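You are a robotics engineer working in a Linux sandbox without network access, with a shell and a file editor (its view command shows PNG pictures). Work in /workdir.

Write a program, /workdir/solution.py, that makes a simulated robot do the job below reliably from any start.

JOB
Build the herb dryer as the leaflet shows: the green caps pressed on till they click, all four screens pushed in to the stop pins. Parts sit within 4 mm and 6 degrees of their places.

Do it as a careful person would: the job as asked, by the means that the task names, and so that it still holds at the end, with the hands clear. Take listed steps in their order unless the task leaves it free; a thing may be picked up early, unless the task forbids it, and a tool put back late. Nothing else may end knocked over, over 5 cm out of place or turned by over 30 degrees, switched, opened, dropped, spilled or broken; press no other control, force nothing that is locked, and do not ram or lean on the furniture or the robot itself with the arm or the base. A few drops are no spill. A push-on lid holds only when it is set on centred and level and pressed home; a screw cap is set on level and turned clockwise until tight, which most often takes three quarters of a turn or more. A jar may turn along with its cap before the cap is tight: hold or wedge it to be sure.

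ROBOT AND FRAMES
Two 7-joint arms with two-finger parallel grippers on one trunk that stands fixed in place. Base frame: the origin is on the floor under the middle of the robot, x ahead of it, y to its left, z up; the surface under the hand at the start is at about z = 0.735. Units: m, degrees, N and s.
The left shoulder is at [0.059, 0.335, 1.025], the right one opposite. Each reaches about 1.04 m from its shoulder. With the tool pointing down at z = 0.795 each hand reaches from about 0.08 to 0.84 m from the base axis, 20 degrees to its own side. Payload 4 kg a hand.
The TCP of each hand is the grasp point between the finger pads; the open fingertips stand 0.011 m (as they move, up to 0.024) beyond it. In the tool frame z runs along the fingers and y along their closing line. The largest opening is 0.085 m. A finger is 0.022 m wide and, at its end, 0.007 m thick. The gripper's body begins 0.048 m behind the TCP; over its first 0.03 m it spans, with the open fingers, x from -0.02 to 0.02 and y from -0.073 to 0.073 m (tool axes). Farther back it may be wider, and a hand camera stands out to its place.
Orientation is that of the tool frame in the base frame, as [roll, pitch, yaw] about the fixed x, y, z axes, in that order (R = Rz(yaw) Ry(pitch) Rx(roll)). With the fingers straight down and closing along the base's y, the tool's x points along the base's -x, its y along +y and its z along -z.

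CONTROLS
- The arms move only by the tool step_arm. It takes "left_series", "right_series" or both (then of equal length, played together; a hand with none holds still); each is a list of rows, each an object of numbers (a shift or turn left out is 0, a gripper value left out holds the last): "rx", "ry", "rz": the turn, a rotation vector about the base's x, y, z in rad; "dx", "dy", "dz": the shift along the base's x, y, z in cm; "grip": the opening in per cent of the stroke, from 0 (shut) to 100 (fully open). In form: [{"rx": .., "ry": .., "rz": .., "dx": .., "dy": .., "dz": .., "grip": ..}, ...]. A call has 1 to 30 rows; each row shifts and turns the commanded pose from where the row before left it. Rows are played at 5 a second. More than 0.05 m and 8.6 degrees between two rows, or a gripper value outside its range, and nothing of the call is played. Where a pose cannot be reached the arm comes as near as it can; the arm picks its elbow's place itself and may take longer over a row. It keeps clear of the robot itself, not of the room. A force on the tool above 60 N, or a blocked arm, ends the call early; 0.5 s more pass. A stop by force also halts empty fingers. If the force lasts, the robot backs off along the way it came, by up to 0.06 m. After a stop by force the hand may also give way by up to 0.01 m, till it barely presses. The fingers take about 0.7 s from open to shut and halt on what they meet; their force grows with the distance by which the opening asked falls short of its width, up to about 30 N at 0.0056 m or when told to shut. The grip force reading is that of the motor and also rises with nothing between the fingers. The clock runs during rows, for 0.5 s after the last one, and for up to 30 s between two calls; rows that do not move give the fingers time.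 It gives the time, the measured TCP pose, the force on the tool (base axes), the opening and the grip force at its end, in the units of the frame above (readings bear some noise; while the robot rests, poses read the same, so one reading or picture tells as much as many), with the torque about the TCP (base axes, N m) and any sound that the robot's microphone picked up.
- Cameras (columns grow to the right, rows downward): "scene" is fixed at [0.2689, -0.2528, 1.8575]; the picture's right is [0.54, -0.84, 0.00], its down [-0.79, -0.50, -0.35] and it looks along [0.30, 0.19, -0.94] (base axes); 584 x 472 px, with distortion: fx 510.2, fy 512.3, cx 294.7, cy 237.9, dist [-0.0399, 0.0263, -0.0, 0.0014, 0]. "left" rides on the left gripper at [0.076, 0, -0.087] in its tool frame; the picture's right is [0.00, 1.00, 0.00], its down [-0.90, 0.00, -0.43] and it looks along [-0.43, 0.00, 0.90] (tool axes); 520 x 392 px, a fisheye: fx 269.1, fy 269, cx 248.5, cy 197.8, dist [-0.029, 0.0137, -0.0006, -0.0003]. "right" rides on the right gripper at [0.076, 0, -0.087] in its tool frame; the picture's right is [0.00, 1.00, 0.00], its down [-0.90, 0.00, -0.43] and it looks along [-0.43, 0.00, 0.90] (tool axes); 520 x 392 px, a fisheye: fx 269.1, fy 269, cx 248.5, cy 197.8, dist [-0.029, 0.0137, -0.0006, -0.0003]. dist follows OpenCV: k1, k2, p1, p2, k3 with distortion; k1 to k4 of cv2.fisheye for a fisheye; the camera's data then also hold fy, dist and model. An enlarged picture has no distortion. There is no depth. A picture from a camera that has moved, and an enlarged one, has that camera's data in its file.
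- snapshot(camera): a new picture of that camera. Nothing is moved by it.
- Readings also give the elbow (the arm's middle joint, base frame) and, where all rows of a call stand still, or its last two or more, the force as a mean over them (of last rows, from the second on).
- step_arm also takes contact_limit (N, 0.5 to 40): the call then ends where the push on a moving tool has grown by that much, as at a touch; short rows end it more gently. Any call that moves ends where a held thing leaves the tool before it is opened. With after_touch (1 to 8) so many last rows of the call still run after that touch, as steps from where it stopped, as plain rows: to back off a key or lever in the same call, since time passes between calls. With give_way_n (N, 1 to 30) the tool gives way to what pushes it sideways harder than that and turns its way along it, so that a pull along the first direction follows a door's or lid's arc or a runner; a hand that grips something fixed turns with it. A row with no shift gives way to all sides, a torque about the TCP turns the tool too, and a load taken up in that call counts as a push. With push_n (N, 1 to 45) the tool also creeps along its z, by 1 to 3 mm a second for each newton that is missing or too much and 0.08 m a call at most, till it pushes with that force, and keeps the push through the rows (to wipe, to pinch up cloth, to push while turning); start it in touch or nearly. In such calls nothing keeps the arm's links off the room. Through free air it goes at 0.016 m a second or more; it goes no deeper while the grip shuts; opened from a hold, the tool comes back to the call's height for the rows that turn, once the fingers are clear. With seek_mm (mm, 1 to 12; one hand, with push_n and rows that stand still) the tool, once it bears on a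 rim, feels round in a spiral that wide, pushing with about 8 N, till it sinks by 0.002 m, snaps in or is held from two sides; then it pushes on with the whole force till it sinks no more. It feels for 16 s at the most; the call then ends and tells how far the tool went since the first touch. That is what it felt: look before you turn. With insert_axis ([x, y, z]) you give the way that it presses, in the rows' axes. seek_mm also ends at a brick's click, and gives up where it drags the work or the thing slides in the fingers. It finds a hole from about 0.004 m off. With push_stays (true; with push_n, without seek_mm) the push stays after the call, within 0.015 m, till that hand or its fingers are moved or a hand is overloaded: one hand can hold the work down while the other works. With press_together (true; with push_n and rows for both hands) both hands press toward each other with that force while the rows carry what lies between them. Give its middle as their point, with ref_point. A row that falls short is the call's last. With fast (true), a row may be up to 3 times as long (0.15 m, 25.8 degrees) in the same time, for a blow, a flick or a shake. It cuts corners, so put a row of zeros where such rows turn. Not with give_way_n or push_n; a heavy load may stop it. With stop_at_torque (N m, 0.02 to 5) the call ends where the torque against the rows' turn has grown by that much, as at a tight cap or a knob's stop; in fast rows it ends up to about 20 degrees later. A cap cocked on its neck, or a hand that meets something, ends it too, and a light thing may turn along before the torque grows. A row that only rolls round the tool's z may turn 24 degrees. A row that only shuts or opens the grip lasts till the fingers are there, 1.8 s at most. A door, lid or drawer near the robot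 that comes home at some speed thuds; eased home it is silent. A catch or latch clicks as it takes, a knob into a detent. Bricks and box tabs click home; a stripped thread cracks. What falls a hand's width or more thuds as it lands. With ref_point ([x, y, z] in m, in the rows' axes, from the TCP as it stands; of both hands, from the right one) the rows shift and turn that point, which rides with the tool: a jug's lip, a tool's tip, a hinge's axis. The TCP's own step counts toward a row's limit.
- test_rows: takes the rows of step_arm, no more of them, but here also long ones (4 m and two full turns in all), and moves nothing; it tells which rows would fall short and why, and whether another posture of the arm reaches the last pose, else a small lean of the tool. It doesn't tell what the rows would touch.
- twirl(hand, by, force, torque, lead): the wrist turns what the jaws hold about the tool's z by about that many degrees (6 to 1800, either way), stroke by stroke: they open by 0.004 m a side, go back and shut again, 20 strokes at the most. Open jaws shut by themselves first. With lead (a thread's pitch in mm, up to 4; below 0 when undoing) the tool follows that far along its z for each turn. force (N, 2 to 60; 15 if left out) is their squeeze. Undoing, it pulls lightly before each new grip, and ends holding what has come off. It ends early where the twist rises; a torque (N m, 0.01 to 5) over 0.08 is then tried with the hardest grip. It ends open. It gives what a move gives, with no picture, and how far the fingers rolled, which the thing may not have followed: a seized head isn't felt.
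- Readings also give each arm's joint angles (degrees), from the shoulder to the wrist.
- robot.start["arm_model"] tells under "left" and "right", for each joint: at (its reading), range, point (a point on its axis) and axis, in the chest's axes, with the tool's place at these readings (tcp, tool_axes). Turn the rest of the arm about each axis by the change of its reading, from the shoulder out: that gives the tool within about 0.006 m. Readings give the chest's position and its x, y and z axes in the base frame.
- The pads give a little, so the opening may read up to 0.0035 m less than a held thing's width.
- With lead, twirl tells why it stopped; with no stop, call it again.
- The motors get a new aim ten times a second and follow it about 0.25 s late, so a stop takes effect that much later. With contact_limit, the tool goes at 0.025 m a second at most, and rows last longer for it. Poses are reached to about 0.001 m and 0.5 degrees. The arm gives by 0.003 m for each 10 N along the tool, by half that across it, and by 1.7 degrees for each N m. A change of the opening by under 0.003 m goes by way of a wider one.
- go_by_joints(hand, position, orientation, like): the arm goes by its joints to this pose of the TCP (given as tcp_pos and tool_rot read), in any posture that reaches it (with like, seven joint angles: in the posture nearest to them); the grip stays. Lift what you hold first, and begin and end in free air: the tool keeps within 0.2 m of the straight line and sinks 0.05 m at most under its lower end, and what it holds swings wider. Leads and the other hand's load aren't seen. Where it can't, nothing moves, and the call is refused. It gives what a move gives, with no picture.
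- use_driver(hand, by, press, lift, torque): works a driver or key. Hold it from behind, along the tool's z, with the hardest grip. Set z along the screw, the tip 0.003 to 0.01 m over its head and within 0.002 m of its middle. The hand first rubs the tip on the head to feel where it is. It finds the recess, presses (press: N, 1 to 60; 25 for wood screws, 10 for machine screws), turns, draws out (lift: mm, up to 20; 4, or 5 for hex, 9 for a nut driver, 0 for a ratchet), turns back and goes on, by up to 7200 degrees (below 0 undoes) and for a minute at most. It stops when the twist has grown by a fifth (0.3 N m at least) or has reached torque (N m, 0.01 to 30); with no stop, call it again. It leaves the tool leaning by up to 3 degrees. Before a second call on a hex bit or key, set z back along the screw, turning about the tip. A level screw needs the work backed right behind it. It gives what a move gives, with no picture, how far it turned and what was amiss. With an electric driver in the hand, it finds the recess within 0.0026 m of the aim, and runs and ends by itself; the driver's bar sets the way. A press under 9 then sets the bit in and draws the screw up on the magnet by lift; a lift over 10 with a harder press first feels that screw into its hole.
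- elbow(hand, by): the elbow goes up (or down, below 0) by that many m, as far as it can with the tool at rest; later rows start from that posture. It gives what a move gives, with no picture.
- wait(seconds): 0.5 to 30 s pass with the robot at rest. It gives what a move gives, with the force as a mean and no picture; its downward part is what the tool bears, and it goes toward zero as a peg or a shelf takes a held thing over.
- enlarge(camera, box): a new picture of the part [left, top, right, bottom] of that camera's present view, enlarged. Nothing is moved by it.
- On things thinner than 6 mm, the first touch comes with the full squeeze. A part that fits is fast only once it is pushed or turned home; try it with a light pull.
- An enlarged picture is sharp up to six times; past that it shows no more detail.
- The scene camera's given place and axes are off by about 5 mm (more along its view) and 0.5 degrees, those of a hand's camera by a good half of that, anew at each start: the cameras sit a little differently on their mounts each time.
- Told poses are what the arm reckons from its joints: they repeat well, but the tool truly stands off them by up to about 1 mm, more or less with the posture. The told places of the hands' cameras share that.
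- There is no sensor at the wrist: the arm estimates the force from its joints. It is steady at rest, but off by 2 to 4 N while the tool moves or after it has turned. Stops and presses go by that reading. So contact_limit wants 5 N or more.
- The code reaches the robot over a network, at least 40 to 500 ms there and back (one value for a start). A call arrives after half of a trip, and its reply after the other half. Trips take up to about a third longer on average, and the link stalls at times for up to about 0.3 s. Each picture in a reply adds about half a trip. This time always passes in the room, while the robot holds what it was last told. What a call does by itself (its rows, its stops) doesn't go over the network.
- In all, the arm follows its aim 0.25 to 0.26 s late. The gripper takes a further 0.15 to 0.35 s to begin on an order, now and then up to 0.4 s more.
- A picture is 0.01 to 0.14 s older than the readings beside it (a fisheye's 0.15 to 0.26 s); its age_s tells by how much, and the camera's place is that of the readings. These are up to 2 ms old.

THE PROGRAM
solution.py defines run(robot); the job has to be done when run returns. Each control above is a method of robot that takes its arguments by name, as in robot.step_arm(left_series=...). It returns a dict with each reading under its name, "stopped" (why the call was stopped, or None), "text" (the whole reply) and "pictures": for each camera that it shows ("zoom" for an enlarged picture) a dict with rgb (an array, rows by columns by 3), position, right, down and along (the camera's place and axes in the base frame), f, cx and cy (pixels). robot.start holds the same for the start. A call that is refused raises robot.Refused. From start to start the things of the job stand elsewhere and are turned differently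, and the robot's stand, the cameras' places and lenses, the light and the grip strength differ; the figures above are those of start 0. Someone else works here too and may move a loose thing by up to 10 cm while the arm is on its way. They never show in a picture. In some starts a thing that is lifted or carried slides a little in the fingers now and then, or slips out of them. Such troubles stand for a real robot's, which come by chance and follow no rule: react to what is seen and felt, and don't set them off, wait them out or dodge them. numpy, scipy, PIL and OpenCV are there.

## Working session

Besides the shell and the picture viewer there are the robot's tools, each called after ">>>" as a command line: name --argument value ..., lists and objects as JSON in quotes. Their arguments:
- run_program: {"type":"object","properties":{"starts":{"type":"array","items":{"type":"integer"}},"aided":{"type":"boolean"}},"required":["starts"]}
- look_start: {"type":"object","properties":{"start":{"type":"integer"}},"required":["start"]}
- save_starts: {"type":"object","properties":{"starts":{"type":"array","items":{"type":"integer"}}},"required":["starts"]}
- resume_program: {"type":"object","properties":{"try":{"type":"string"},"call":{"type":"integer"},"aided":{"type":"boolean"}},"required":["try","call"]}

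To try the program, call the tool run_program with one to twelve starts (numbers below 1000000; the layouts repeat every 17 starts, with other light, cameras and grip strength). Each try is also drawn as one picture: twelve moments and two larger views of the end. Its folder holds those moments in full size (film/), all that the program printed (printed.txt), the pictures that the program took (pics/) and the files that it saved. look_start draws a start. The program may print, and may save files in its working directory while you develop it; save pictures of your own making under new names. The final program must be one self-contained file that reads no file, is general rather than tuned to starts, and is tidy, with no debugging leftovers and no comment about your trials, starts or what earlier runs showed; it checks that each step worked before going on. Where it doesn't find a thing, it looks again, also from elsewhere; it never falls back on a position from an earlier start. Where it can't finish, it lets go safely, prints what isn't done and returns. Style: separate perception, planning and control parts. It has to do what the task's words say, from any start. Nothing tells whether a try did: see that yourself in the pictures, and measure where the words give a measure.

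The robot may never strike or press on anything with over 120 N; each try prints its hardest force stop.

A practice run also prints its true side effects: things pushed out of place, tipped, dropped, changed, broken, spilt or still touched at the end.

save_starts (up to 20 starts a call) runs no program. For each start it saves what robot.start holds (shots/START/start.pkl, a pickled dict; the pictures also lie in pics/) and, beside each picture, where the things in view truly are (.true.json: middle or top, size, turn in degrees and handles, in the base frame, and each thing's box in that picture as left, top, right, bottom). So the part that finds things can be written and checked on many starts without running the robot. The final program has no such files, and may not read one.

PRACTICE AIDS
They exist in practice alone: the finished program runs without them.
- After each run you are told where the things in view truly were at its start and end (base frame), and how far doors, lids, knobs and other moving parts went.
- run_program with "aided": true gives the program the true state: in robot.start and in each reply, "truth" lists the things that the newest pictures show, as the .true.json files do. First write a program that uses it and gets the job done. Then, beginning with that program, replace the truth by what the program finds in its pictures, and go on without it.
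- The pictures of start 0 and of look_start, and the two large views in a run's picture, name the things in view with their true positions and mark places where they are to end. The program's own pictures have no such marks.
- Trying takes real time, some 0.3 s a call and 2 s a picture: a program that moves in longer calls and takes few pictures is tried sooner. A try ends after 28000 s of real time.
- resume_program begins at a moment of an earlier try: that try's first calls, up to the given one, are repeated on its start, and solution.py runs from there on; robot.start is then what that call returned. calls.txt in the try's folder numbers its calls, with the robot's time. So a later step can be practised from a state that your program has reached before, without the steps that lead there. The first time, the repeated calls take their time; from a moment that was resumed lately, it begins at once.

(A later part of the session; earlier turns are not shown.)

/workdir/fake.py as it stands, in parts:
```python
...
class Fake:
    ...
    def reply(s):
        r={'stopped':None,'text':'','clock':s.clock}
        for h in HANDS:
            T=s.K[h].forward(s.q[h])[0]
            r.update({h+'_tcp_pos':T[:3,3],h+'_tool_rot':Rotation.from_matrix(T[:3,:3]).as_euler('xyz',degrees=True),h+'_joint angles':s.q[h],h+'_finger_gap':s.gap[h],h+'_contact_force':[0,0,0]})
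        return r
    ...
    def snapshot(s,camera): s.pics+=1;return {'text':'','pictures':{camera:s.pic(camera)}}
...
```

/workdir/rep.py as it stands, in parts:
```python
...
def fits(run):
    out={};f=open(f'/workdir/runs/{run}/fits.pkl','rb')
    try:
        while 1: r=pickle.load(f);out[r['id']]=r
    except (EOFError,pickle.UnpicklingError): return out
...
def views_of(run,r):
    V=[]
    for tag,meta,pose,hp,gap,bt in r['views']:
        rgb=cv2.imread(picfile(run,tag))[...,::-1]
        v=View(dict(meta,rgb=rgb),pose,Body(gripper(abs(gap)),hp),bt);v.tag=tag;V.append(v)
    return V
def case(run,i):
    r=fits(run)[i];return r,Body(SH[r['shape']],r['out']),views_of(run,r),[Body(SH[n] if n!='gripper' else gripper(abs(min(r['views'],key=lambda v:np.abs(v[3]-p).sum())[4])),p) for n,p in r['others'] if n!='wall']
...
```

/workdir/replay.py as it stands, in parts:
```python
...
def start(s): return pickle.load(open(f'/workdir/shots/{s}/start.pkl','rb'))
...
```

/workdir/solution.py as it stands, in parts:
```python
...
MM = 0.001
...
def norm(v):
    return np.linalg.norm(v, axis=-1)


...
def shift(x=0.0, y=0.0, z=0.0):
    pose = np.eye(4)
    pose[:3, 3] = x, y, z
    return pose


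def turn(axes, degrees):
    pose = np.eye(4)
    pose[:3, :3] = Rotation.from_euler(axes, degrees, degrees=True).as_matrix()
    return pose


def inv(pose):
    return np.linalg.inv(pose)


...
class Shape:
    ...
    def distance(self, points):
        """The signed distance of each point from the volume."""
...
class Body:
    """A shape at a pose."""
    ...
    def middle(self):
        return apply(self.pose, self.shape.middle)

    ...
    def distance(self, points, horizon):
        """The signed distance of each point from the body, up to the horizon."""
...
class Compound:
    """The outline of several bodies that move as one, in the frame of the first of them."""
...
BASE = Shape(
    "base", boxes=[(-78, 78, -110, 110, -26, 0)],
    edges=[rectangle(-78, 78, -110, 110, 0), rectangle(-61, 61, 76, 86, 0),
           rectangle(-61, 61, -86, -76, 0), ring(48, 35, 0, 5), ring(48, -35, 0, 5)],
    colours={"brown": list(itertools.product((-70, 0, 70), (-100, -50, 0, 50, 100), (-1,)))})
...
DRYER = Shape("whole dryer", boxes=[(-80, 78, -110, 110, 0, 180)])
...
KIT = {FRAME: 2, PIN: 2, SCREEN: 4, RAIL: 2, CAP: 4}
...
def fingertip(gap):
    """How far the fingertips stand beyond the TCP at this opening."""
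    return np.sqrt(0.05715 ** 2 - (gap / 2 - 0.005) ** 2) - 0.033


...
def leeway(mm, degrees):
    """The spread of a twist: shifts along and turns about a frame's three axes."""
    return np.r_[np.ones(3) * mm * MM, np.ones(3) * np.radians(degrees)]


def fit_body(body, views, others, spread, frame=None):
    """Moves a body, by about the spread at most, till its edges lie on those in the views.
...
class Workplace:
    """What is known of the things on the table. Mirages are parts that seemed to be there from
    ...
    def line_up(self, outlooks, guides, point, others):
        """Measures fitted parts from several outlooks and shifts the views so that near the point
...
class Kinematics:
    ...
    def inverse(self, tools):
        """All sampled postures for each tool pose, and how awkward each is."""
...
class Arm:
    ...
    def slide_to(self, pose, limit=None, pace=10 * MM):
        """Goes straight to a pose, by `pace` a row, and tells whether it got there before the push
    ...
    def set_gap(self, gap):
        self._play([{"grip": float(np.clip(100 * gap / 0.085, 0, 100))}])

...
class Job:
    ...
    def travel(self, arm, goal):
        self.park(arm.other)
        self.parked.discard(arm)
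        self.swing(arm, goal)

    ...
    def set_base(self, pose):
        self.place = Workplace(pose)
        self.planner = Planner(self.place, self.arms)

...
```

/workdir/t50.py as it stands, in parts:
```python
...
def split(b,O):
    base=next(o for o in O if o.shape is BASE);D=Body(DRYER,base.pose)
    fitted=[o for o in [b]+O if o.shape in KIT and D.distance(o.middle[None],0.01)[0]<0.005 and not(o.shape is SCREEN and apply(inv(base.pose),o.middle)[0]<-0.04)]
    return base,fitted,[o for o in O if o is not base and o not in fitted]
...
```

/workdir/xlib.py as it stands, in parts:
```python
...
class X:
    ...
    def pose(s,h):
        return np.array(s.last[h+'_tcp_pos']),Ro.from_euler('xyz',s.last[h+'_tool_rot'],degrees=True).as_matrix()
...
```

View /tmp/m3.png

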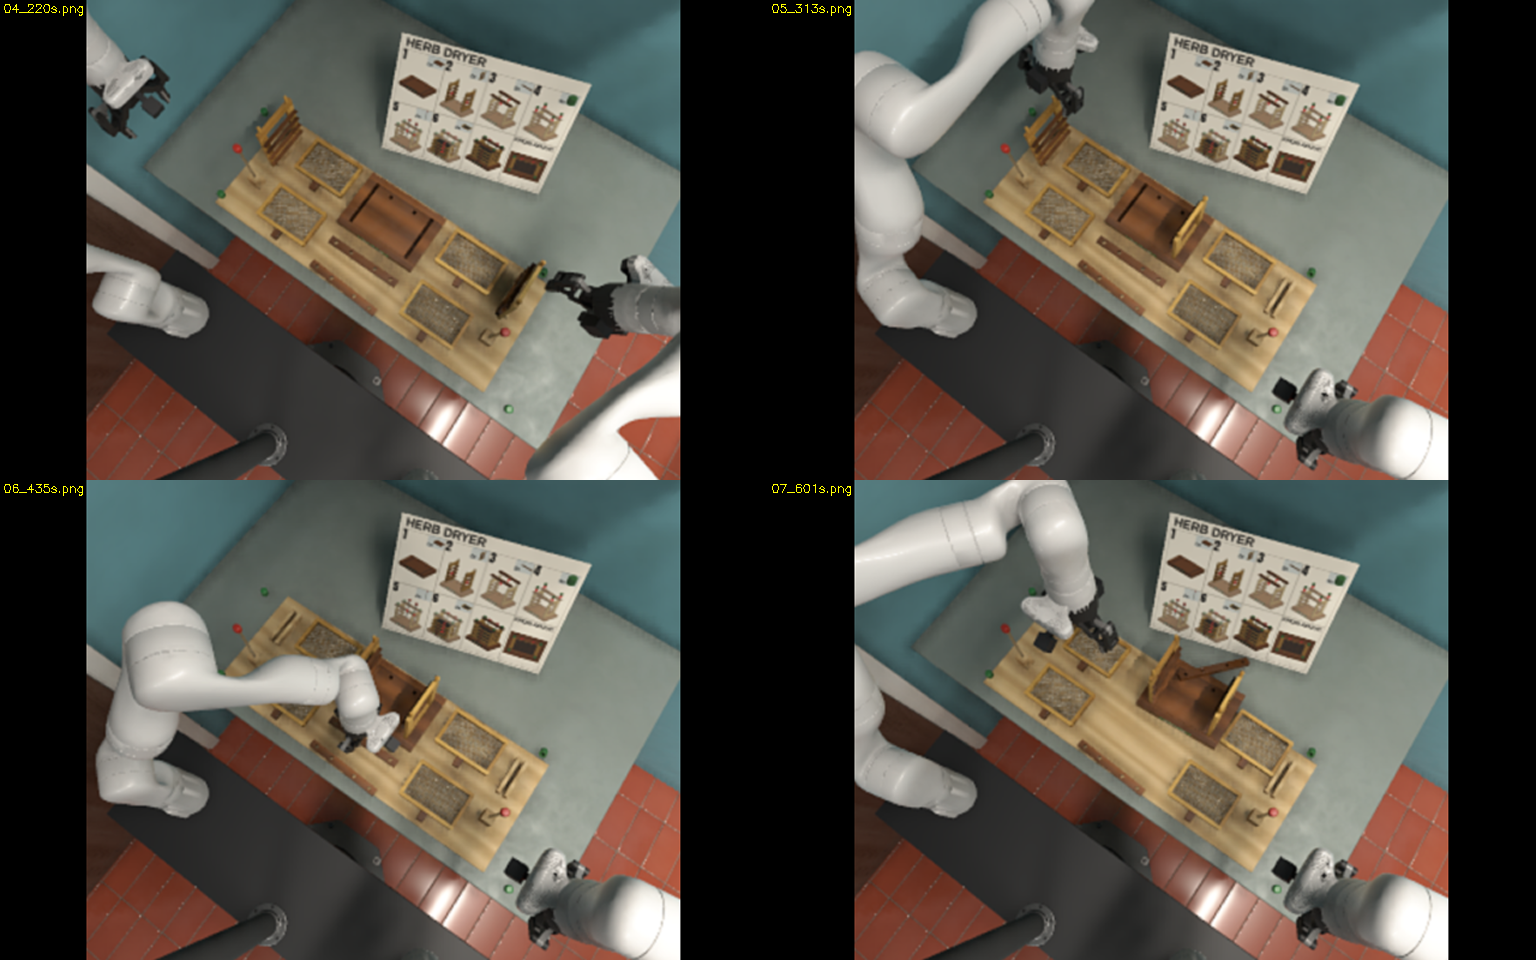

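View /tmp/m2.png

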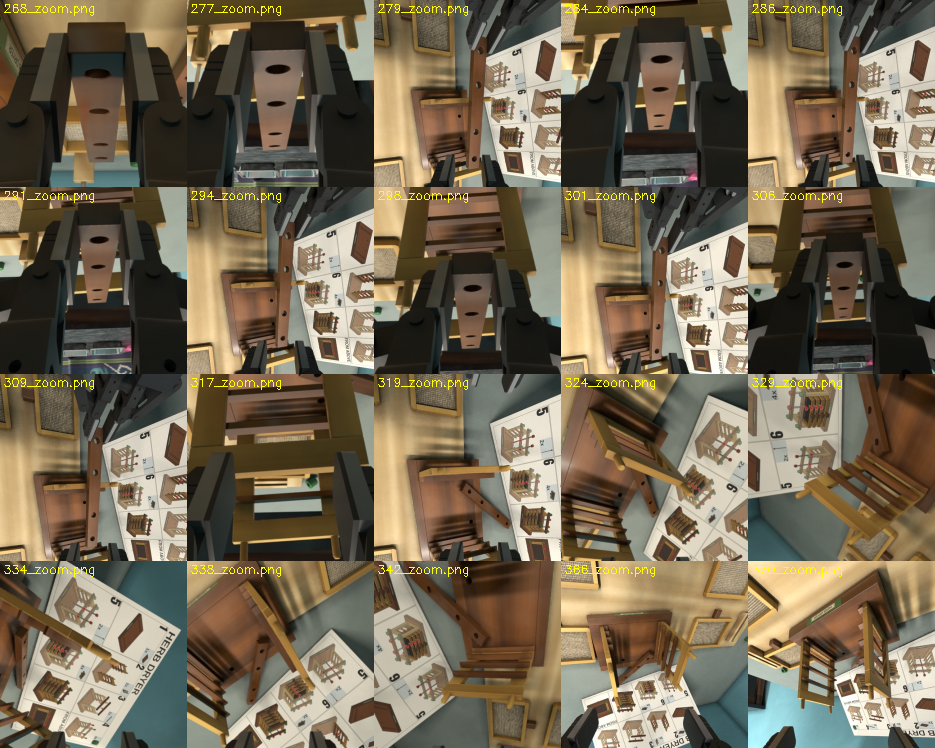

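View /tmp/m1.png

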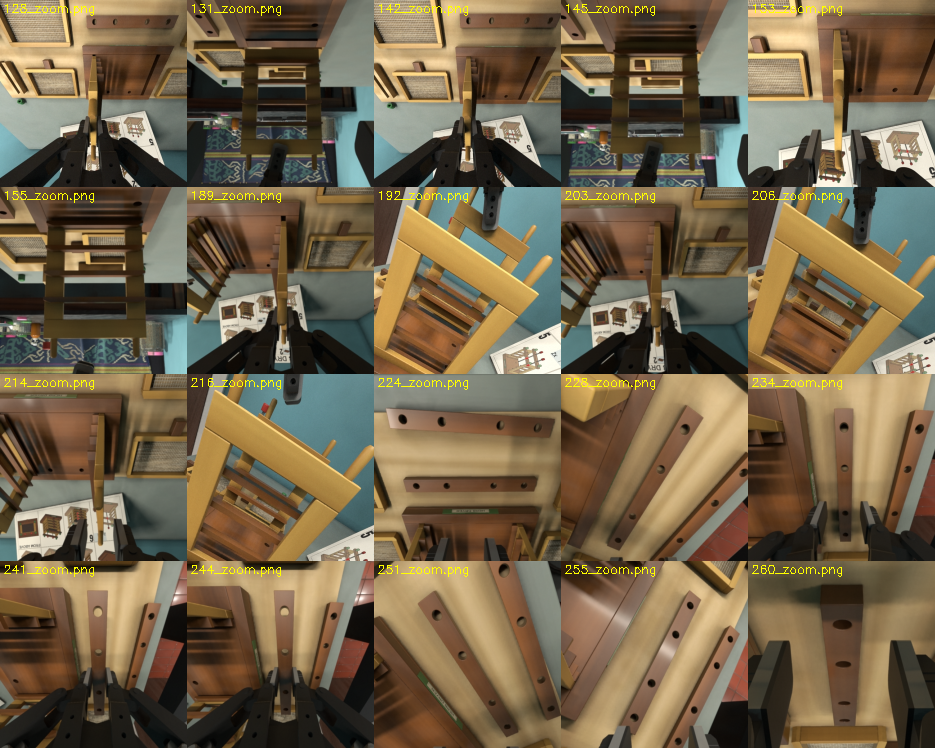

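```bash
cd /workdir && cat devlog.py; ls runs/024_start64 | head; ls *.py *.sh; du -sh runs/024_start64; cat fake.py | head -120
```

```text
# ---------------- development logging (not part of the final program)
import pickle as _pickle, time as _time, traceback as _tb
_LOG = open("log.txt", "w"); _FITS = open("fits.pkl", "wb"); _S = dict(n=0, clock=0.0, fit=0, quiet=0, truth={})
def _log(*a): print(f"[{_S['n']} {_S['clock']:.0f}s]", *a, file=_LOG, flush=True)
def _r(v, k=1): return "(" + " ".join(f"{x:.{k}f}" for x in v) + ")"
def _pp(T): return _r(T[:3, 3] * 1000) + _r(Rotation.from_matrix(T[:3, :3]).as_euler("xyz", degrees=True))
def _tw(t): return _r(t[:3] * 1000) + _r(np.degrees(t[3:]))
class _Proxy:
    def __init__(s, robot): s._r = robot; s.start = robot.start; s.Refused = robot.Refused
    def __getattr__(s, name):
        def call(**kw):
            try: r = getattr(s._r, name)(**kw)
            except s.Refused as e:
                _log("REFUSED", name, e, kw if name == 'go_by_joints' else '', _S.get('joints')); raise
            _S['n'] += 1; _S['clock'] = r.get('clock', _S['clock'])
            for k, p in (r.get('pictures') or {}).items(): p['tag'] = f"{_S['n']:03d}_{k}"
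            for t in r.get('truth') or []:
                key = (t['name'], tuple(t['centre']), t.get('yaw'), t.get('tilt'))
                if key not in _S['truth']: _S['truth'][key] = 1; _log("  truth", *key)
            if 'left_joint angles' in r: _S['joints'] = (r['left_joint angles'], r['right_joint angles'])
            if name in ('snapshot', 'enlarge'):
                for x in r['text'].split('\n'):
                    if 'heard' in x: _log("  >", name, x[:100])
                return r
            h = kw.get('hand') or ('left' if 'left_series' in kw else 'right')
            extra = [x[:150] for x in r['text'].split('\n') if x and not x.startswith(('left_', 'right_', 'chest', 'clock', 'left joints', 'right joints', 'truth'))]
            rows = kw.get(h + '_series')
            what = f"rows{len(rows)}" + _r([10 * sum(x.get(k, 0) for x in rows) for k in ('dx', 'dy', 'dz')]) + (f" grip{rows[-1]['grip']:.0f}" if 'grip' in rows[-1] else '') + ''.join(f" {k}={v}" for k, v in kw.items() if 'series' not in k) if rows else name
            if name != 'wait' or extra: _log("  >", h[0], what, _r(np.array(r[h + '_tcp_pos']) * 1000), 'F' + _r(r[h + '_contact_force'], 0), f"gap{r[h + '_finger_gap'] * 1000:.1f}", *extra)
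            return r
        return call
_vinit = View.__init__
def _view_init(s, picture, *a): _vinit(s, picture, *a); s.tag = picture.get('tag'); s.meta = {k: picture.get(k) for k in ('f', 'cx', 'cy', 'dist', 'model')}
View.__init__ = _view_init
def _dumpv(views): return [(v.tag, v.meta, v.pose, v.hand.pose, v.hand.shape.boxes[4, 1, 0] * 2, v.board_tint) for v in views]
_fit_body = fit_body
def fit_body(body, views, others, spread, frame=None):
    f = _fit_body(body, views, others, spread, frame); _S['fit'] += 1
    _pickle.dump(dict(id=_S['fit'], call=_S['n'], shape=body.shape.name, pose=body.pose, views=_dumpv(views), others=[(o.shape.name, o.pose) for o in others], spread=spread, frame=frame, out=f.pose, support=f.support), _FITS); _FITS.flush()
    mid = shift(*body.shape.middle)
    _log("    fit" if _S['quiet'] else "  fit", f"#{_S['fit']}", body.shape.name, f"s{f.support:.2f}", _pp(f.pose), 'd' + _tw(step_between(body.pose @ mid, f.pose @ mid)))
    return f
def _wrap(cls, name, after=None, quiet=False, before=None):
    real = getattr(cls, name)
    def f(s, *a, **k):
        _log(name.upper(), before(s, *a) if before else ''); _S['quiet'] += quiet
        try: r = real(s, *a, **k)
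        except Setback as e:
            if not hasattr(e, 'told'): e.told = 1; _log("SETBACK in", name, e)
            raise
        finally: _S['quiet'] -= quiet
        if after: _log(name.upper(), '->', after(s, r, *a))
        return r
    setattr(cls, name, f)
def _desc(s, m, part, src, goal):
    t = lambda T: f"{angle_between(T[:3, 2], -UP):.0f}{'^' if T[2, 0] > 0.05 else 'v' if T[2, 0] < -0.05 else ''}/{heading(T[:, 0] if abs(T[2, 0]) < .9 else T[:, 2]):.0f}"
    return f"{m.arm.hand} {t(m.pick.pose @ m.grasp.pose)}>{t(m.place.pose @ m.grasp.pose)} area{m.grasp.area} cost{m.cost:.1f} {_pp(m.grasp.pose)}" + ('' if m.station is goal else ' STAGE ' + _pp(m.place.pose))
_wrap(Job, 'calibrate', lambda s, r, arm: f"{arm.hand} mount {_tw(to_twist(arm.mount))} base {_pp(r)}", True)
_wrap(Job, 'survey', lambda s, r, *a: f"missing {[m.name for m in s.place.missing()]} leaflet {s.place.leaflet and _pp(s.place.leaflet.pose)} " + ' '.join(b.shape.name.split()[-1] + _r(b.middle * 1000, 0) for b in s.place.loose), True)
_wrap(Job, 'fit_part', before=lambda s, step: f"===== {step.name}")
_wrap(Job, 'inspect', lambda s, r, p, st: _pp(p.pose), True)
_wrap(Job, 'measure_entered', lambda s, r, p, st, *a: f"seen={r} " + _pp(p.pose) + f" ENTERED seated={st.is_seated(p)} off" + _r(st.offset(p) * 1000) + _r(np.degrees(step_between(p.nearest_twin(st.seat()), p.pose)[3:])) + ('' if r else 'UNSEEN'))
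_wrap(Workplace, 'line_up', lambda s, r, *a: ' '.join('None' if t is None else _r(t[:3, 3] * 1000) for t in r), True)
_wrap(Job, 'post_watcher', lambda s, r, arm, st, *a: f"{len(r)} angle {angle_between(*[apply(x.pose @ CAMERA, np.zeros(3)) - apply(st.held_at(st.gates()[0].distance), st.gates()[0].lead).mean(0) for x in s.arms]):.0f}")
_wrap(Job, 'pass_gate', lambda s, r, *a: r)
_wrap(Job, 'measure_load', lambda s, r, arm, *a: 'mid' + _r(arm.load.middle * 1000) + f' tilt{angle_between(arm.load.pose[:3, 2], UP):.1f} slid' + _tw(to_twist(inv(arm.trim @ arm.pose) @ arm.load.pose @ inv(arm.hold))) + f" s{_S['held']:.2f}", True)
_fit_held = fit_held
def fit_held(*a): f = _fit_held(*a); _S['held'] = f.support; return f
_wrap(Workplace, 'follow_dryer', lambda s, r, *a: f'{r:.2f} ' + _pp(s.base.pose), True)
_wrap(Workplace, 'find_dryer', lambda s, r, *a: _pp(s.base.pose), True)
_wrap(Job, 'snap_on', lambda s, r, arm, st, *a: f'{st.name} {r}')
_free = Job.survey
def _count(s, g):
    _S['setbacks'] = _S.get('setbacks', -1) + 1
    if _S['setbacks'] > DEV_MAX: raise RuntimeError('too many setbacks')
    _free(s, g)
Job.survey = _count
_wrap(Planner, 'next_transfer', _desc)
for _n in DEV_WRAPS: _wrap(Job, _n)
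_run = run
def run(robot):
    for h in HANDS: robot.start['pictures'][h]['tag'] = '000_' + h
    t = _time.time()
    try: _run(_Proxy(robot))
    except Exception: _log("CRASH", _tb.format_exc()); print(_tb.format_exc()[-100:])
    print(f"calls {_S['n']} clock {_S['clock']:.0f} real {_time.time() - t:.0f} cpu {_time.process_time():.0f}")
calls.txt
film
film.png
fits.pkl
log.txt
pics
printed.txt
solution.py
ana.py
build.sh
dev.py
devlog.py
ds.py
e1.py
e2.py
e3.py
e4.py
e5.py
ed.py
fake.py
lg.py
mont.py
par.sh
rep.py
replay.py
replay_hook.py
sm.sh
solution.py
state.py
sv.py
t1.py
t10.py
t11.py
t12.py
t13.py
t14.py
t15.py
t16.py
t17.py
t18.py
t19.py
t2.py
t20.py
t21.py
t22.py
t23.py
t24.py
t25.py
t26.py
t27.py
t28.py
t29.py
t3.py
t30.py
t31.py
t32.py
t33.py
t34.py
t35.py
t36.py
t37.py
t38.py
t39.py
t4.py
t40.py
t41.py
t42.py
t43.py
t44.py
t45.py
t5.py
t50.py
t51.py
t52.py
t53.py
t54.py
t55.py
t56.py
t57.py
t6.py
t7.py
t8.py
t9.py
tt.py
x_drop.py
x_press.py
x_room.py
xlib.py
117M	runs/024_start64
"""kinematic dry run of the job with perfect perception: python3 fake.py starts..."""
from dev import *
import sys,dev,traceback
class Fake:
    class Refused(Exception): pass
    def __init__(s,n):
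        s.start=start(n);s.clock=0;s.pics=0;s.swings=0
        s.K={h:Kinematics(s.start['arm_model'][h],np.array(s.start['chest position'])) for h in HANDS}
        s.q={h:np.array(s.start[h+'_joint angles']) for h in HANDS};s.gap={h:0.085 for h in HANDS};s.width=0
    def reply(s):
        r={'stopped':None,'text':'','clock':s.clock}
        for h in HANDS:
            T=s.K[h].forward(s.q[h])[0]
            r.update({h+'_tcp_pos':T[:3,3],h+'_tool_rot':Rotation.from_matrix(T[:3,:3]).as_euler('xyz',degrees=True),h+'_joint angles':s.q[h],h+'_finger_gap':s.gap[h],h+'_contact_force':[0,0,0]})
        return r
    def wait(s,seconds): s.clock+=seconds+0.3;return s.reply()
    def go_by_joints(s,hand,position,orientation,like):
        s.swings+=1;s.clock+=np.abs(s.q[hand]-like).max()/20+1.2;s.q[hand]=np.array(like);return s.reply()
    def step_arm(s,left_series=None,right_series=None,**kw):
        h='left' if left_series else 'right';s.clock+=0.8
        for r in left_series or right_series:
            s.clock+=0.2
            if 'grip' in r: s.gap[h]=max(r['grip']*0.00085,s.width if r['grip']==0 else 0);continue
            if not r: continue
            T=stepped(s.K[h].forward(s.q[h])[0],np.array([r[k] for k in('dx','dy','dz','rx','ry','rz')])/[100,100,100,1,1,1])
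            for it in range(2):
                F=s.K[h].forward(s.q[h]+0.01*np.eye(8,7))[0];J=np.c_[F[:7,:3,3]-F[7,:3,3],Rotation.from_matrix(F[:7,:3,:3]@F[7,:3,:3].T).as_rotvec()].T/0.01
                s.q[h]=s.q[h]+np.linalg.pinv(J)@step_between(F[7],T)
        return s.reply()
    def snapshot(s,camera): s.pics+=1;return {'text':'','pictures':{camera:s.pic(camera)}}
    def enlarge(s,camera,box): s.pics+=1;return {'text':'','pictures':{'zoom':s.pic(camera)}}
    def pic(s,h):
        C=s.K[h].forward(s.q[h])[0]@CAMERA
        return dict(s.start['pictures'][h],position=C[:3,3],right=C[:3,0],down=C[:3,1],along=C[:3,2])
def describe(part,m):
    a=m.pick.pose@m.grasp.pose;b=m.place.pose@m.grasp.pose
    t=lambda T:f"{angle_between(T[:3,2],-UP):.0f}{'^' if T[2,0]>0.05 else 'v' if T[2,0]<-0.05 else ''}"
    return f"{part.shape.name.split()[-1][:3]}:{m.arm.hand[0]}{t(a)}>{t(b)},{m.grasp.span:.0f},c{m.cost:.0f}"
def dry(n,edit=None,only=None):
    Bs=truth(n);robot=Fake(n);out=[];t0=time.time()
    if edit: edit(Bs)
    try: leaf=pickle.load(open(f'/tmp/leaf{n}.pkl','rb'))
    except Exception:
        w=Workplace(Bs[0].pose);dev.fit_body=REAL['fit'];REAL['leaf'](w,start_views(n));leaf=w.leaflet and w.leaflet.pose;pickle.dump(leaf,open(f'/tmp/leaf{n}.pkl','wb'))
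    if leaf is None: out.append('NOLEAF')
    dev.find_base=lambda *a:Bs[0].pose
    dev.calibrate_camera=lambda *a:(LEVEL,Bs[0].pose)
    dev.fit_body=lambda b,*a,**k:Fit(b.pose,1.0,np.diag(a[2]**2))
    dev.colour_match=dev.mouth_evidence=lambda *a:1.0
    Workplace.measure_loose=lambda *a:True
    kinds=dict(zip(sorted([b for b in Bs if b.shape is CAP],key=lambda b:b.pose[1,3]),(1,-1,1,-1)))
    def ins(s,arm,step,reach):
        p=arm.load;w=REAL['ins'](s,arm,step,reach);arm.slide_to(arm.tool_for(step.seat()))
        if p.shape is CAP and kinds[p]*step.side*step.rail.x>0: arm.sounds.append('snap')
        return w
    def pw(s,arm,step,reach):
        w=REAL['pw'](s,arm,step,reach);c=np.vstack([step.surroundings(g,0.006) for g in step.gates()]);e=[(a.pose@CAMERA)[:3,3] for a in w]
        hid=np.any([b.hides(c,e[-1]) for b in s.place.bodies(arm.load)+[arm.body]],axis=0).mean()
        out[-1]+=f"|{angle_between(e[0]-c.mean(0),e[-1]-c.mean(0)):.0f}"+(f"h{hid:.1f}" if hid>0.25 else '');return w
    Job.post_watcher=pw
    Job.insert=ins
    def fl(w,v): w.leaflet=None if leaf is None else Body(LEAFLET,leaf)
    def fp(w,v,g,thorough): w.loose=[b for b in Bs[1:] if b not in w.fitted]
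    Workplace.find_leaflet=fl;Workplace.find_loose_parts=fp
    def nt(s,part,src,goal):
        t=time.time();m=REAL['nt'](s,part,src,goal);robot.width=m.grasp.width
        out.append(describe(part,m)+('' if m.station is goal else '*')+(f'({time.time()-t:.0f}s)' if time.time()-t>6 else ''));return m
    def rt(s,arm,goal):
        t=time.time()
        try: r=REAL['rt'](s,arm,goal)
        except Setback:
            o=[arm.other.joints];ends=np.array([arm.joints,goal])
            out.append(f"\n  ROUTE {arm.hand} load {arm.load and arm.load.shape.name} room {s.room(arm,ends,o)} armroom {s.arm_room(arm,ends,o)} {ends.round().tolist()} {[pp(T) for T in arm.kinematics.forward(ends)[0]]}\n");raise
        path=np.vstack([np.linspace(a,b,20) for a,b in zip([arm.joints]+r,r)]);f=s.footing(arm,path);z=arm.kinematics.forward(path)[0][:,2,3].max()
        if f.min()<min(f[0],f[-1],0.1)-0.021: out.append(f'[foot {f.min()*100:.0f}]')
        if z>1.33: out.append(f'[z{z:.2f}{"L" if arm.load else ""}]')
        if time.time()-t>15: out.append(f'[route {len(r)} {time.time()-t:.0f}s]')
        return r
    Planner.next_transfer=nt;Job.ATTEMPTS=2;Planner.route=rt
    dev.print=lambda *a:out.append(' '.join(map(str,a))) if len(a)==1 and not a[0].startswith('Stopped because the r') and 'could not be fitted' not in a[0] else None
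    try: run(robot)
    except Exception: traceback.print_exc()
    print(n,f'clock {robot.clock:.0f} pics {robot.pics} swings {robot.swings} cpu {time.time()-t0:.0f}',*out,flush=True)
REAL=dict(fit=fit_body,leaf=Workplace.find_leaflet,nt=Planner.next_transfer,rt=Planner.route,ins=Job.insert,pw=Job.post_watcher)
if __name__=='__main__':
    for n in sys.argv[1:]: dry(int(n))
```

```bash
cd /workdir && for r in runs/024_* runs/023_*; do grep -E "=====|LINE_UP ->|PASS_GATE $|MEASURE_ENTERED $|CHECK_ASS" $r/log.txt | python3 -c "
import sys,re
step='';ctx='';out=[];n=0
for l in sys.stdin:
    if '=====' in l: step=l.split('=====')[1].strip()
    elif 'PASS_GATE' in l: ctx='gate'
    elif 'MEASURE_ENTERED' in l: ctx='ent'
    elif 'CHECK_ASS' in l: ctx='chk'
    elif ctx=='gate':
        n+=1;t=l.split('->')[1]
        if 'None' in t: out.append(step[:12]+':'+re.sub(r'\(.*?\)','ok',t).strip().replace('None','N'))
from collections import Counter
print('$r',n,dict(Counter(out)))"; done; grep -h "POST_WATCHER ->" runs/024_*/log.txt | awk '{print $5}' | sort | uniq -c; cat dev.py; cat t57.py | head -40; cat rep.py | head -40
```

```text
runs/024_start63 28 {'screen 1:N ok': 2, 'screen 2:N ok': 2}
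runs/024_start64 38 {'screen 1:N ok': 2}
runs/024_start65 33 {'screen 1:N ok': 2}
runs/024_start66 28 {'screen 1:N ok': 2}
runs/024_start67 30 {'screen 1:N ok': 2}
runs/024_start68 30 {'screen 1:N ok': 2}
runs/024_start69 29 {'screen 1:N ok': 2, 'screen 2:N ok': 2}
runs/024_start70 30 {'screen 1:N ok': 2}
runs/024_start71 34 {'screen 1:N ok': 2, 'screen 2:N ok': 2}
runs/024_start72 29 {'screen 1:N ok': 2}
runs/024_start74 31 {'screen 1:N ok': 2, 'screen 2:N ok': 2}
runs/024_start76 34 {}
runs/023_start53 28 {'screen 1:N ok': 2, 'screen 2:N ok': 2}
runs/023_start56 34 {'screen 1:N ok': 2}
    185 2
import glob,time
from ana import *
for f in sorted(glob.glob('/workdir/src/*.py')): exec(compile(open(f).read(),f,'exec'))
def told(p):
    T=np.eye(4);T[:3,:3]=Rotation.from_matrix(np.array([p['right'],p['down'],p['along']]).T).as_matrix();T[:3,3]=p['position'];return T
FAR=Body(CAP,shift(9,9,9))
def draw(view,bodies,others=(),s=2,gamma=0.7,text=''):
    im=(255*(view.rgb[...,::-1]/255)**gamma).astype(np.uint8);im=cv2.resize(im,None,fx=s,fy=s,interpolation=cv2.INTER_CUBIC)
    for b in bodies:
        pr=EdgeProbes(b,[view],[o for o in others if o is not b],0.001)
        if not len(pr.points): continue
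        o,st=pr.nearest_edges();ok=(st>0.3)&(np.abs(o)<2.5*np.hypot(0.4*pr.pixel,0.00012))
        for u,k in zip((view.project(pr.points)+0.5)*s-0.5,ok): cv2.circle(im,tuple(int(round(a*16)) for a in u),16,(0,255,0) if k else (0,0,255),-1,cv2.LINE_AA,4)
    cv2.putText(im,text,(5,25),0,0.7,(0,255,255),2)
    return im
def pp(T): return f"{np.round(T[:3,3]*1000,2)} {np.round(Rotation.from_matrix(T[:3,:3]).as_euler('xyz',degrees=True),2)}"
import json
def truth_bodies(things):
    out=[]
    for t in things:
        c=np.array(t['centre']);P=shift(*c)@turn('z',t['yaw']+90);n=t['name']
        if n=='dryer base': b=Body(BASE,P@shift(0,0,0.013))
        elif n=='gauze screen': b=Body(SCREEN,P@shift(0.012,0,-0.008))
        elif n=='top rail': b=Body(RAIL,P@turn('y',-t['tilt']))
        elif n=='green cap': b=Body(CAP,P@turn('y',t['tilt']))
        elif n=='stop pin': b=Body(PIN,P@shift(0,0,-0.0955))
        elif n=='side frame': b=Body(FRAME,P@turn('z',180)@shift(0,-0.0067,-0.093)@turn('x',-1.28))
        else: continue
        b.tilt=t['tilt'];out.append(b)
    return out
def truth(s):
    T={}
    for c in ['scene','left','right']:
        for t in json.load(open(f'/workdir/shots/{s%17}/pics/000_{c}.true.json'))['things']: T[(t['name'],tuple(t['centre']))]=t
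    return truth_bodies([T[k] for k in sorted(T)])
def start(s): return pickle.load(open(f'/workdir/shots/{s}/start.pkl','rb'))
def start_views(s):
    st=start(s)
    return [View(st['pictures'][h],told(st['pictures'][h]),Body(gripper(0.085),shift(*st[h+'_tcp_pos'])@turn('xyz',st[h+'_tool_rot'])),wood_tint(st['pictures'][h]['rgb'])) for h in HANDS]
from sv import *
import dev
run=sys.argv[1];n=int(run.split('start')[1]);F=pics_of(run);base=truth(n)[0]
bt=wood_tint(cv2.imread(f'/workdir/runs/{run}/pics/000_left.png')[...,::-1])
Z=[f for f in F if 'zoom' in f][:11]
def mk(f,m=LEVEL): p=loadpic(f);v=View(p,told(p)@m,Body(gripper(0.085),told(p)@inv(CAMERA)),bt);v.tag=f.split('/')[-1];return v
O=Workplace(base.pose).loose
ls=dev.least_squares
def spy(*a,**k):
    r=ls(*a,**k);print(' cost',round(r.cost,1),'sd',np.round(np.sqrt(np.diag(inv(r.jac.T@r.jac)))*1e3,1));print(np.round(r.fun.reshape(-1,6),1));return r
dev.least_squares=spy
for fs in (Z[:4],Z[4:8],Z[:4]+Z[8:],Z[4:]):
    r=calibrate_camera(base,[mk(f) for f in fs],O)
    print([f.split('/')[-1][:3] for f in fs],r and (pp(r[0]),pp(r[1])))
for f in Z: v=mk(f);print(v.tag,pp(v.pose))
"""python3 rep.py RUN fitids... -> /tmp/o.png overlays"""
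from dev import *
import sys,dev
SH={v.name:v for v in list(vars(dev).values()) if isinstance(v,Shape)}
@functools.lru_cache(None)
def fits(run):
    out={};f=open(f'/workdir/runs/{run}/fits.pkl','rb')
    try:
        while 1: r=pickle.load(f);out[r['id']]=r
    except (EOFError,pickle.UnpicklingError): return out
@functools.lru_cache(None)
def picmap(run):
    calls=[int(l.split()[0]) for l in open(f'/workdir/runs/{run}/calls.txt') if 'snapshot' in l or 'enlarge' in l]
    files=sorted((f for f in glob.glob(f'/workdir/runs/{run}/pics/*.png') if '/000_' not in f),key=lambda f:int(f.split('/')[-1].split('_')[0]))
    return dict(zip(calls,files))
def picfile(run,tag): return f'/workdir/runs/{run}/pics/{tag}.png' if tag.startswith('000_') else picmap(run)[int(tag.split('_')[0])]
def views_of(run,r):
    V=[]
    for tag,meta,pose,hp,gap,bt in r['views']:
        rgb=cv2.imread(picfile(run,tag))[...,::-1]
        v=View(dict(meta,rgb=rgb),pose,Body(gripper(abs(gap)),hp),bt);v.tag=tag;V.append(v)
    return V
def case(run,i):
    r=fits(run)[i];return r,Body(SH[r['shape']],r['out']),views_of(run,r),[Body(SH[n] if n!='gripper' else gripper(abs(min(r['views'],key=lambda v:np.abs(v[3]-p).sum())[4])),p) for n,p in r['others'] if n!='wall']
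def tiles(run,i,size=500,body=None,plain=False,pad=1.15):
    r,b,V,O=case(run,i);b=body or b;out=[]
    for v in V:
        if v.sees(b.surface,O).mean()<0.1: continue
        px=np.clip(v.project(b.surface),0,v.size);c=(px.min(0)+px.max(0))/2;h=np.ptp(px,axis=0).max()/2*pad+8
        s=size/(2*h);im=draw(v,[] if plain else [b],O,s=s)
        im=cv2.warpAffine(im,np.c_[np.eye(2),size/2-c*s],(size,size))
        cv2.putText(im,f"#{i} {v.tag} s{r['support']:.2f}",(4,16),0,0.5,(0,255,255),1);out.append(im)
    return out
if __name__=='__main__':
    T=[t for i in sys.argv[2:] for t in tiles(sys.argv[1],int(i))]
    mont(T,'/tmp/o.png',min(len(T),3 if len(T)!=4 else 2))
```

```bash
cd /workdir && cat > x_drag.py <<'EOF'

def run(robot):
    job = Job(robot)
    def rails(r): return [(np.round(np.array(t['centre']) * 1000, 1).tolist(), t['yaw'], t.get('tilt')) for t in r['truth'] if t['name'] == 'top rail']
    base = [t for t in robot.start['truth'] if t['name'] == 'dryer base'][0]
    job.set_base(shift(*base['centre']) @ shift(z=0.013))
    arm = job.arms[1]
    c = np.array(max(rails(robot.start))[0]) * MM
    print(rails(robot.start))
    arm.set_gap(0)
    for k, (tilt, aside, way) in enumerate([(0, -0.005, (-0.025, 0, 0)), (0, 0, (0.025, 0, 0)), (-15, -0.006, (-0.025, -0.015, 0))]):
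        tool = shift(*c) @ shift(aside, 0.015, 0.006) @ turn("y", tilt) @ turn("ZY", [180, 180]) @ shift(11 * MM * np.sign(tilt), 0, -fingertip(0))
        if k == 0:
            joints, costs = arm.kinematics.inverse((tool @ shift(z=-0.08))[None])
            job.travel(arm, joints[0, costs[0].argmin()])
        arm.slide_to(tool @ shift(z=-0.03))
        ok = arm.slide_to(shift(z=-3 * MM) @ tool, 7, 3 * MM)
        print('down', ok, arm.pose[:3, 3] - tool[:3, 3], arm.reply['right_contact_force'])
        ok = arm.slide_to(shift(z=-2.5 * MM) @ tool)
        print('press', ok, arm.pose[:3, 3] - tool[:3, 3], arm.reply['right_contact_force'])
        ok = arm.slide_to(shift(*way) @ shift(z=-2.5 * MM) @ tool, 15, 4 * MM)
        print('drag', ok, arm.pose[:3, 3] - tool[:3, 3], arm.reply['right_contact_force'], arm.reply['stopped'])
        arm.slide_to(shift(z=0.05) @ arm.pose)
        r = robot.snapshot(camera='right')
        print(tilt, way, rails(r))
        c = min((np.array(x[0]) * MM for x in rails(r)), key=lambda p: norm(p - c - np.array(way) / 2))
    raise RuntimeError('experiment over')
EOF
cat src/*.py x_drag.py > solution.py
```

```text
(no output)
```

>>> run_program --starts '[83]' --aided true

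```text
start 83: the program crashed; ended at 48 s after 24 calls; force stops 0; side effects: none; picture: runs/026_start83/film.png
truly, at the start (base frame, m): side frame middle [0.581, 0.299, 0.837], turned -90.0 degrees; top rail middle [0.451, -0.034, 0.75], turned -90.0 degrees; stop pin middle [0.467, 0.307, 0.839], turned -90.0 degrees; side frame middle [0.581, -0.368, 0.837], turned 90.0 degrees; top rail middle [0.396, -0.034, 0.75], turned -90.0 degrees; stop pin middle [0.465, -0.375, 0.839], turned -90.0 degrees; gauze screen middle [0.434, 0.181, 0.752], turned -90.0 degrees; gauze screen middle [0.434, -0.249, 0.752], turned -90.0 degrees; gauze screen middle [0.588, 0.181, 0.752], turned -90.0 degrees; gauze screen middle [0.588, -0.249, 0.752], turned -90.0 degrees; green cap middle [0.411, 0.427, 0.744], turned -14.0 degrees; green cap middle [0.719, -0.438, 0.744], turned -23.0 degrees; green cap middle [0.363, 0.324, 0.753], turned 12.0 degrees; green cap middle [0.363, -0.359, 0.753], turned -109.0 degrees; dryer base middle [0.571, -0.034, 0.757], turned -90.0 degrees; dryer work board middle [0.511, -0.034, 0.762], turned -90.0 degrees
truly, at the end (base frame, m): side frame middle [0.581, 0.299, 0.837], turned -90.0 degrees; top rail middle [0.453, -0.039, 0.75], turned -96.0 degrees; stop pin middle [0.467, 0.307, 0.839], turned -90.0 degrees; side frame middle [0.581, -0.368, 0.837], turned 90.0 degrees; top rail middle [0.386, -0.036, 0.75], turned -90.0 degrees; stop pin middle [0.465, -0.375, 0.839], turned -90.0 degrees; gauze screen middle [0.434, 0.181, 0.752], turned -90.0 degrees; gauze screen middle [0.434, -0.249, 0.752], turned -90.0 degrees; gauze screen middle [0.588, 0.181, 0.752], turned -90.0 degrees; gauze screen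 middle [0.588, -0.249, 0.752], turned -90.0 degrees; green cap middle [0.411, 0.427, 0.744], turned -14.0 degrees; green cap middle [0.719, -0.438, 0.744], turned -23.0 degrees; green cap middle [0.363, 0.324, 0.753], turned 12.0 degrees; green cap middle [0.363, -0.359, 0.753], turned -109.0 degrees; dryer work board middle [0.511, -0.034, 0.762], turned -90.0 degrees; dryer base middle [0.571, -0.034, 0.757], turned -90.0 degrees
[([451.0, -34.0, 750.0], -90.0, 0), ([396.0, -34.0, 750.0], -90.0, 0)]
down False [ 0.0004      0.0004     -0.00023086] [0.3, 0.5, 1.5]
press True [ 4.00000000e-04  3.46944695e-18 -2.30857187e-04] [2.3, 0.5, 3.2]
drag True [-0.0248     -0.0006     -0.00033086] [0.4, 0.7, 4.0] None
0 (-0.025, 0, 0) [([427.0, -35.0, 750.0], -91.0, 0), ([396.0, -34.0, 750.0], -90.0, 0)]
down False [-6.00000000e-04 -1.00000000e-04 -6.30857187e-04] [-0.4, 0.8, 0.7]
press True [-1.00000000e-04  3.46944695e-18 -6.30857187e-04] [-1.8, 0.3, 4.8]
drag True [ 0.0251      0.0005     -0.00043086] [-1.2, -0.4, 4.3] None
0 (0.025, 0, 0) [([450.0, -35.0, 750.0], -96.0, 0), ([396.0, -34.0, 750.0], -90.0, 0)]
down False [0.00011895 0.0001     0.00053158] [0.0, -0.2, 1.6]
press True [1.89456947e-05 1.00000000e-04 3.31576494e-04] [-1.4, -2.2, 7.1]
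drag True [-0.02528105 -0.0155     -0.00256842] [0.3, 0.1, 0.3] None
-15 (-0.025, -0.015, 0) [([453.0, -39.0, 750.0], -96.0, 0), ([386.0, -36.0, 750.0], -90.0, 0)]
Traceback (most recent call last):
  File "solution.py", line 2554, in run
    raise RuntimeError('experiment over')
RuntimeError: experiment over
```

```bash
cd /workdir && cp /tmp/solution_025.py solution.py && cat > t58.py <<'EOF'
from rep import *
import re
rng=np.random.default_rng(int(sys.argv[1][-2:]))
for run in sys.argv[1:]:
    L=open(f'runs/{run}/log.txt').read().split('\n');F=fits(run);ctx='';seen=set()
    for k,l in enumerate(L):
        if '=====' in l: step=l.split('=====')[1].strip()
        elif l.endswith('PASS_GATE '): ctx='gate'
        elif ctx=='gate' and l.endswith('LINE_UP '): ids=[];ctx='in'
        elif ctx=='in' and (m:=re.search(r'fit #(\d+)',l)): ids.append(int(m[1]))
        elif ctx=='in' and 'LINE_UP ->' in l:
            ctx=''
            def world():
                groups={F[i]['views'][0][0]:i for i in ids};outl=[views_of(run,F[i]) for i in groups.values()]
                r,b,V,O=case(run,ids[0]);b.pose=r['pose'];A=O+[b]
                base=[o for o in A if o.shape is BASE][0];w=Workplace(base.pose);D=Body(DRYER,base.pose)
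                parts=[o for o in A if o.shape in KIT];hands=[o for o in A if o.shape.name=='gripper']
                held=min(parts,key=lambda o:o.distance(hands[0].pose[None,:3,3],0.1)[0])
                w.fitted=[o for o in parts if o is not held and D.distance(o.middle[None],0.01)[0]<0.005];w.loose=[o for o in parts if o not in w.fitted]
                G=[o for o in [w.base]+w.fitted if any(F[i]['shape']==o.shape.name and np.allclose(F[i]['pose'],o.pose) for i in ids)]
                return w,outl,G,r['frame'][:3,3],hands
            out=[]
            for trial in range(4):
                w,outl,G,pt,hands=world()
                if trial:
                    a=[rng.uniform(0,360),rng.choice([0,180])+rng.normal()*5,rng.choice([90,270])+rng.normal()*5][trial-1];d=rng.uniform(0.012,0.05)
                    M=w.base.pose@shift(d*np.cos(np.radians(a)),d*np.sin(np.radians(a)))@turn('z',rng.normal())@inv(w.base.pose)
                    for o in [w.base]+w.fitted: o.pose=M@o.pose
                t=w.line_up(outl,G,pt,hands);t0=time.time()
                s=fit_body(Body(Compound([w.base]+w.fitted),w.base.pose),sum(outl,[]),hands+w.loose,leeway((2,2,.05),(.05,.05,1))).support
                out.append(''.join('-' if x is None else 'T' for x in t)+f" {s:.2f}"+(f"({a:.0f},{d*1000:.0f})" if trial and any(x is not None for x in t) else ''))
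            print(run[-2:],f"{step[:14]:14s}",' | '.join(out),f'{time.time()-t0:.1f}s',flush=True)
EOF
(OMP_NUM_THREADS=1 timeout 200 python3 t58.py 024_start74 > /tmp/a1.txt 2>&1 &) ; OMP_NUM_THREADS=1 timeout 200 python3 t58.py 024_start64 > /tmp/a2.txt 2>&1; cat /tmp/a1.txt /tmp/a2.txt
```

```text
74 right side fra TT 0.95 | -T 0.24(322,33) | TT 0.58(188,32) | TT 0.58(270,18) 0.3s
74 left side fram TT 0.85 | -T 0.30(36,27) | -T 0.34(-5,35) | TT 0.47(266,33) 0.7s
74 rear rail      TT 0.86 | -- 0.14 | TT 0.66(191,14) | -- 0.19 1.2s
74 rear rail      TT 0.82 | TT 0.39(352,16) | TT 0.48(188,18) | -- 0.20 1.9s
74 front rail     TT 0.84 | -- 0.22 | -T 0.46(180,49) | -- 0.23 1.0s
74 front rail     TT 0.76 | -- 0.28 | -- 0.36 | -- 0.25 1.2s
74 right cap of t TT 0.83 | TT 0.34(168,17) | -- 0.28 | -- 0.36 0.9s
74 right cap of t TT 0.80 | -- 0.34 | -- 0.29 | -- 0.35 1.0s
74 right cap of t TT 0.78 | -T 0.36(347,15) | -- 0.26 | -- 0.26 1.0s
74 left cap of th TT 0.75 | -T 0.25(135,14) | -T 0.35(6,13) | -- 0.32 0.9s
74 left cap of th TT 0.84 | -- 0.24 | -- 0.19 | -- 0.36 1.1s
74 right stop pin TT 0.83 | -T 0.28(211,27) | -T 0.29(185,42) | TT 0.34(271,23) 1.8s
74 right stop pin TT 0.80 | TT 0.27(80,20) | -- 0.28 | TT 0.29(269,47) 1.2s
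64 right side fra TT 0.95 | -- 0.13 | TT 0.62(179,28) | TT 0.55(94,31) 0.4s
64 left side fram TT 0.72 | -- 0.32 | TT 0.46(179,21) | T- 0.29(271,28) 0.6s
64 rear rail      TT 0.79 | -- 0.31 | -T 0.35(1,25) | -- 0.16 1.4s
64 rear rail      TT 0.56 | -- 0.12 | -- 0.40 | -- 0.22 0.9s
64 front rail     TT 0.77 | -- 0.12 | -- 0.25 | -- 0.21 1.5s
64 front rail     TT 0.75 | -- 0.18 | TT 0.47(-2,21) | -- 0.22 1.3s
64 right cap of t TT 0.66 | -- 0.09 | -- 0.23 | -- 0.22 0.7s
64 right cap of t TT 0.59 | -- 0.16 | TT 0.32(174,22) | TT 0.34(269,13) 0.6s
64 right cap of t TT 0.70 | TT 0.25(232,13) | -- 0.20 | -- 0.31 1.0s
64 left cap of th TT 0.73 | -T 0.32(246,16) | -T 0.24(177,35) | -- 0.31 1.1s
64 left cap of th TT 0.48 | -- 0.39 | -- 0.29 | -T 0.41(265,13) 0.7s
64 right stop pin TT 0.70 | -- 0.18 | -- 0.18 | TT 0.36(84,14) 1.6s
64 right stop pin TT 0.71 | -- 0.34 | -- 0.30 | TT 0.35(88,23) 1.8s
64 right stop pin TT 0.69 | TT 0.46(96,18) | -- 0.27 | TT 0.36(271,38) 1.1s
```

```bash
cd /workdir && cmp solution.py /tmp/solution_025.py && echo "solution = final build of run 025" && diff -rq src /tmp/src_024; cat sv.py | head -40; grep -h -E "FOLLOW_DRYER ->" runs/024_start{65,69,71,72}/log.txt | awk '{printf "%s ", $5}'; echo; ls runs/025_start80/pics | grep -v json | grep -v zoom | tr '\n' ' '
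```

```text
solution = final build of run 025
Files src/h_job.py and /tmp/src_024/h_job.py differ
"""first-survey views of a run, from its pictures; camera mounts calibrated from its zoom pictures (cached)"""
from rep import *
import os
def pics_of(run):
    F=sorted((f for f in glob.glob(f'/workdir/runs/{run}/pics/*.png') if '/000_' not in f),key=lambda f:int(f.split('/')[-1].split('_')[0]))
    return F
def loadpic(f):
    p=json.load(open(f[:-3]+'json'));p['rgb']=cv2.imread(f)[...,::-1];return p
def survey_views(run,count=4):
    n=int(run.split('start')[1]);F=pics_of(run);k=next(i for i,f in enumerate(F) if 'zoom' not in f)
    bt={h:wood_tint(cv2.imread(f'/workdir/runs/{run}/pics/000_{h}.png')[...,::-1]) for h in HANDS}
    cache=f'/tmp/cal_{run}.pkl'
    if os.path.exists(f'/workdir/runs/{run}/fits.pkl') and not os.path.exists(cache):
        r=next(r for r in fits(run).values() if r['shape']=='side frame');fits.cache_clear()
        base=[p for s,p in r['others'] if s=='work board'][0]
        pickle.dump((base,[v[2] for v in r['views']]),open(cache,'wb'))
    if not os.path.exists(cache):
        assert k==8
        base=truth(n)[0];res={}
        for h,fs in zip(HANDS,(F[:4],F[4:8])):
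            res[h]=calibrate_camera(base,[View(p,told(p),Body(gripper(0.085),told(p)@inv(CAMERA)),bt[h]) for p in map(loadpic,fs)],Workplace(base.pose).loose)
        pose=stepped(res['left'][1],step_between(res['left'][1],res['right'][1])/2);P=[]
        for f in F[k:k+4]:
            m,b=res['left' if 'left' in f else 'right'];P.append(shift(*pose[:3,3]-b[:3,3])@told(loadpic(f))@m)
        pickle.dump((pose,P),open(cache,'wb'))
    base,P=pickle.load(open(cache,'rb'));V=[]
    for f,T in zip(F[k:k+4],P):
        p=loadpic(f);v=View(p,T,Body(gripper(0.085),told(p)@inv(CAMERA)),bt['left' if 'left' in f else 'right']);v.tag=f.split('/')[-1];V.append(v)
    return base,V
def all_runs():
    R={}
    for d in sorted(glob.glob('/workdir/runs/0*_start*')):
        r=d.split('/')[-1]
        if int(r[:3])>=16: R[int(r.split('start')[1])]=r
    return [R[k] for k in sorted(R)]
0.81 0.67 0.81 0.80 0.78 0.71 0.61 0.90 0.87 0.84 0.61 0.74 0.78 0.69 0.90 0.68 0.85 0.64 0.83 0.80 0.71 0.63 0.93 0.86 0.68 0.74 0.77 0.65 0.54 
000_left.png 000_right.png 000_scene.png 048_right.png 052_right.png 061_left.png 065_left.png 207_left.png 210_left.png 219_right.png 222_right.png 236_right.png 239_right.png 247_left.png 250_left.png 346_left.png 349_left.png 356_right.png 359_right.png 374_right.png 378_right.png 385_left.png 388_left.png 401_left.png 404_left.png 411_right.png 415_right.png 430_right.png 433_right.png 440_left.png 443_left.png 456_left.png 459_left.png 466_right.png 469_right.png 484_right.png 487_right.png 494_left.png 497_left.png 
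```

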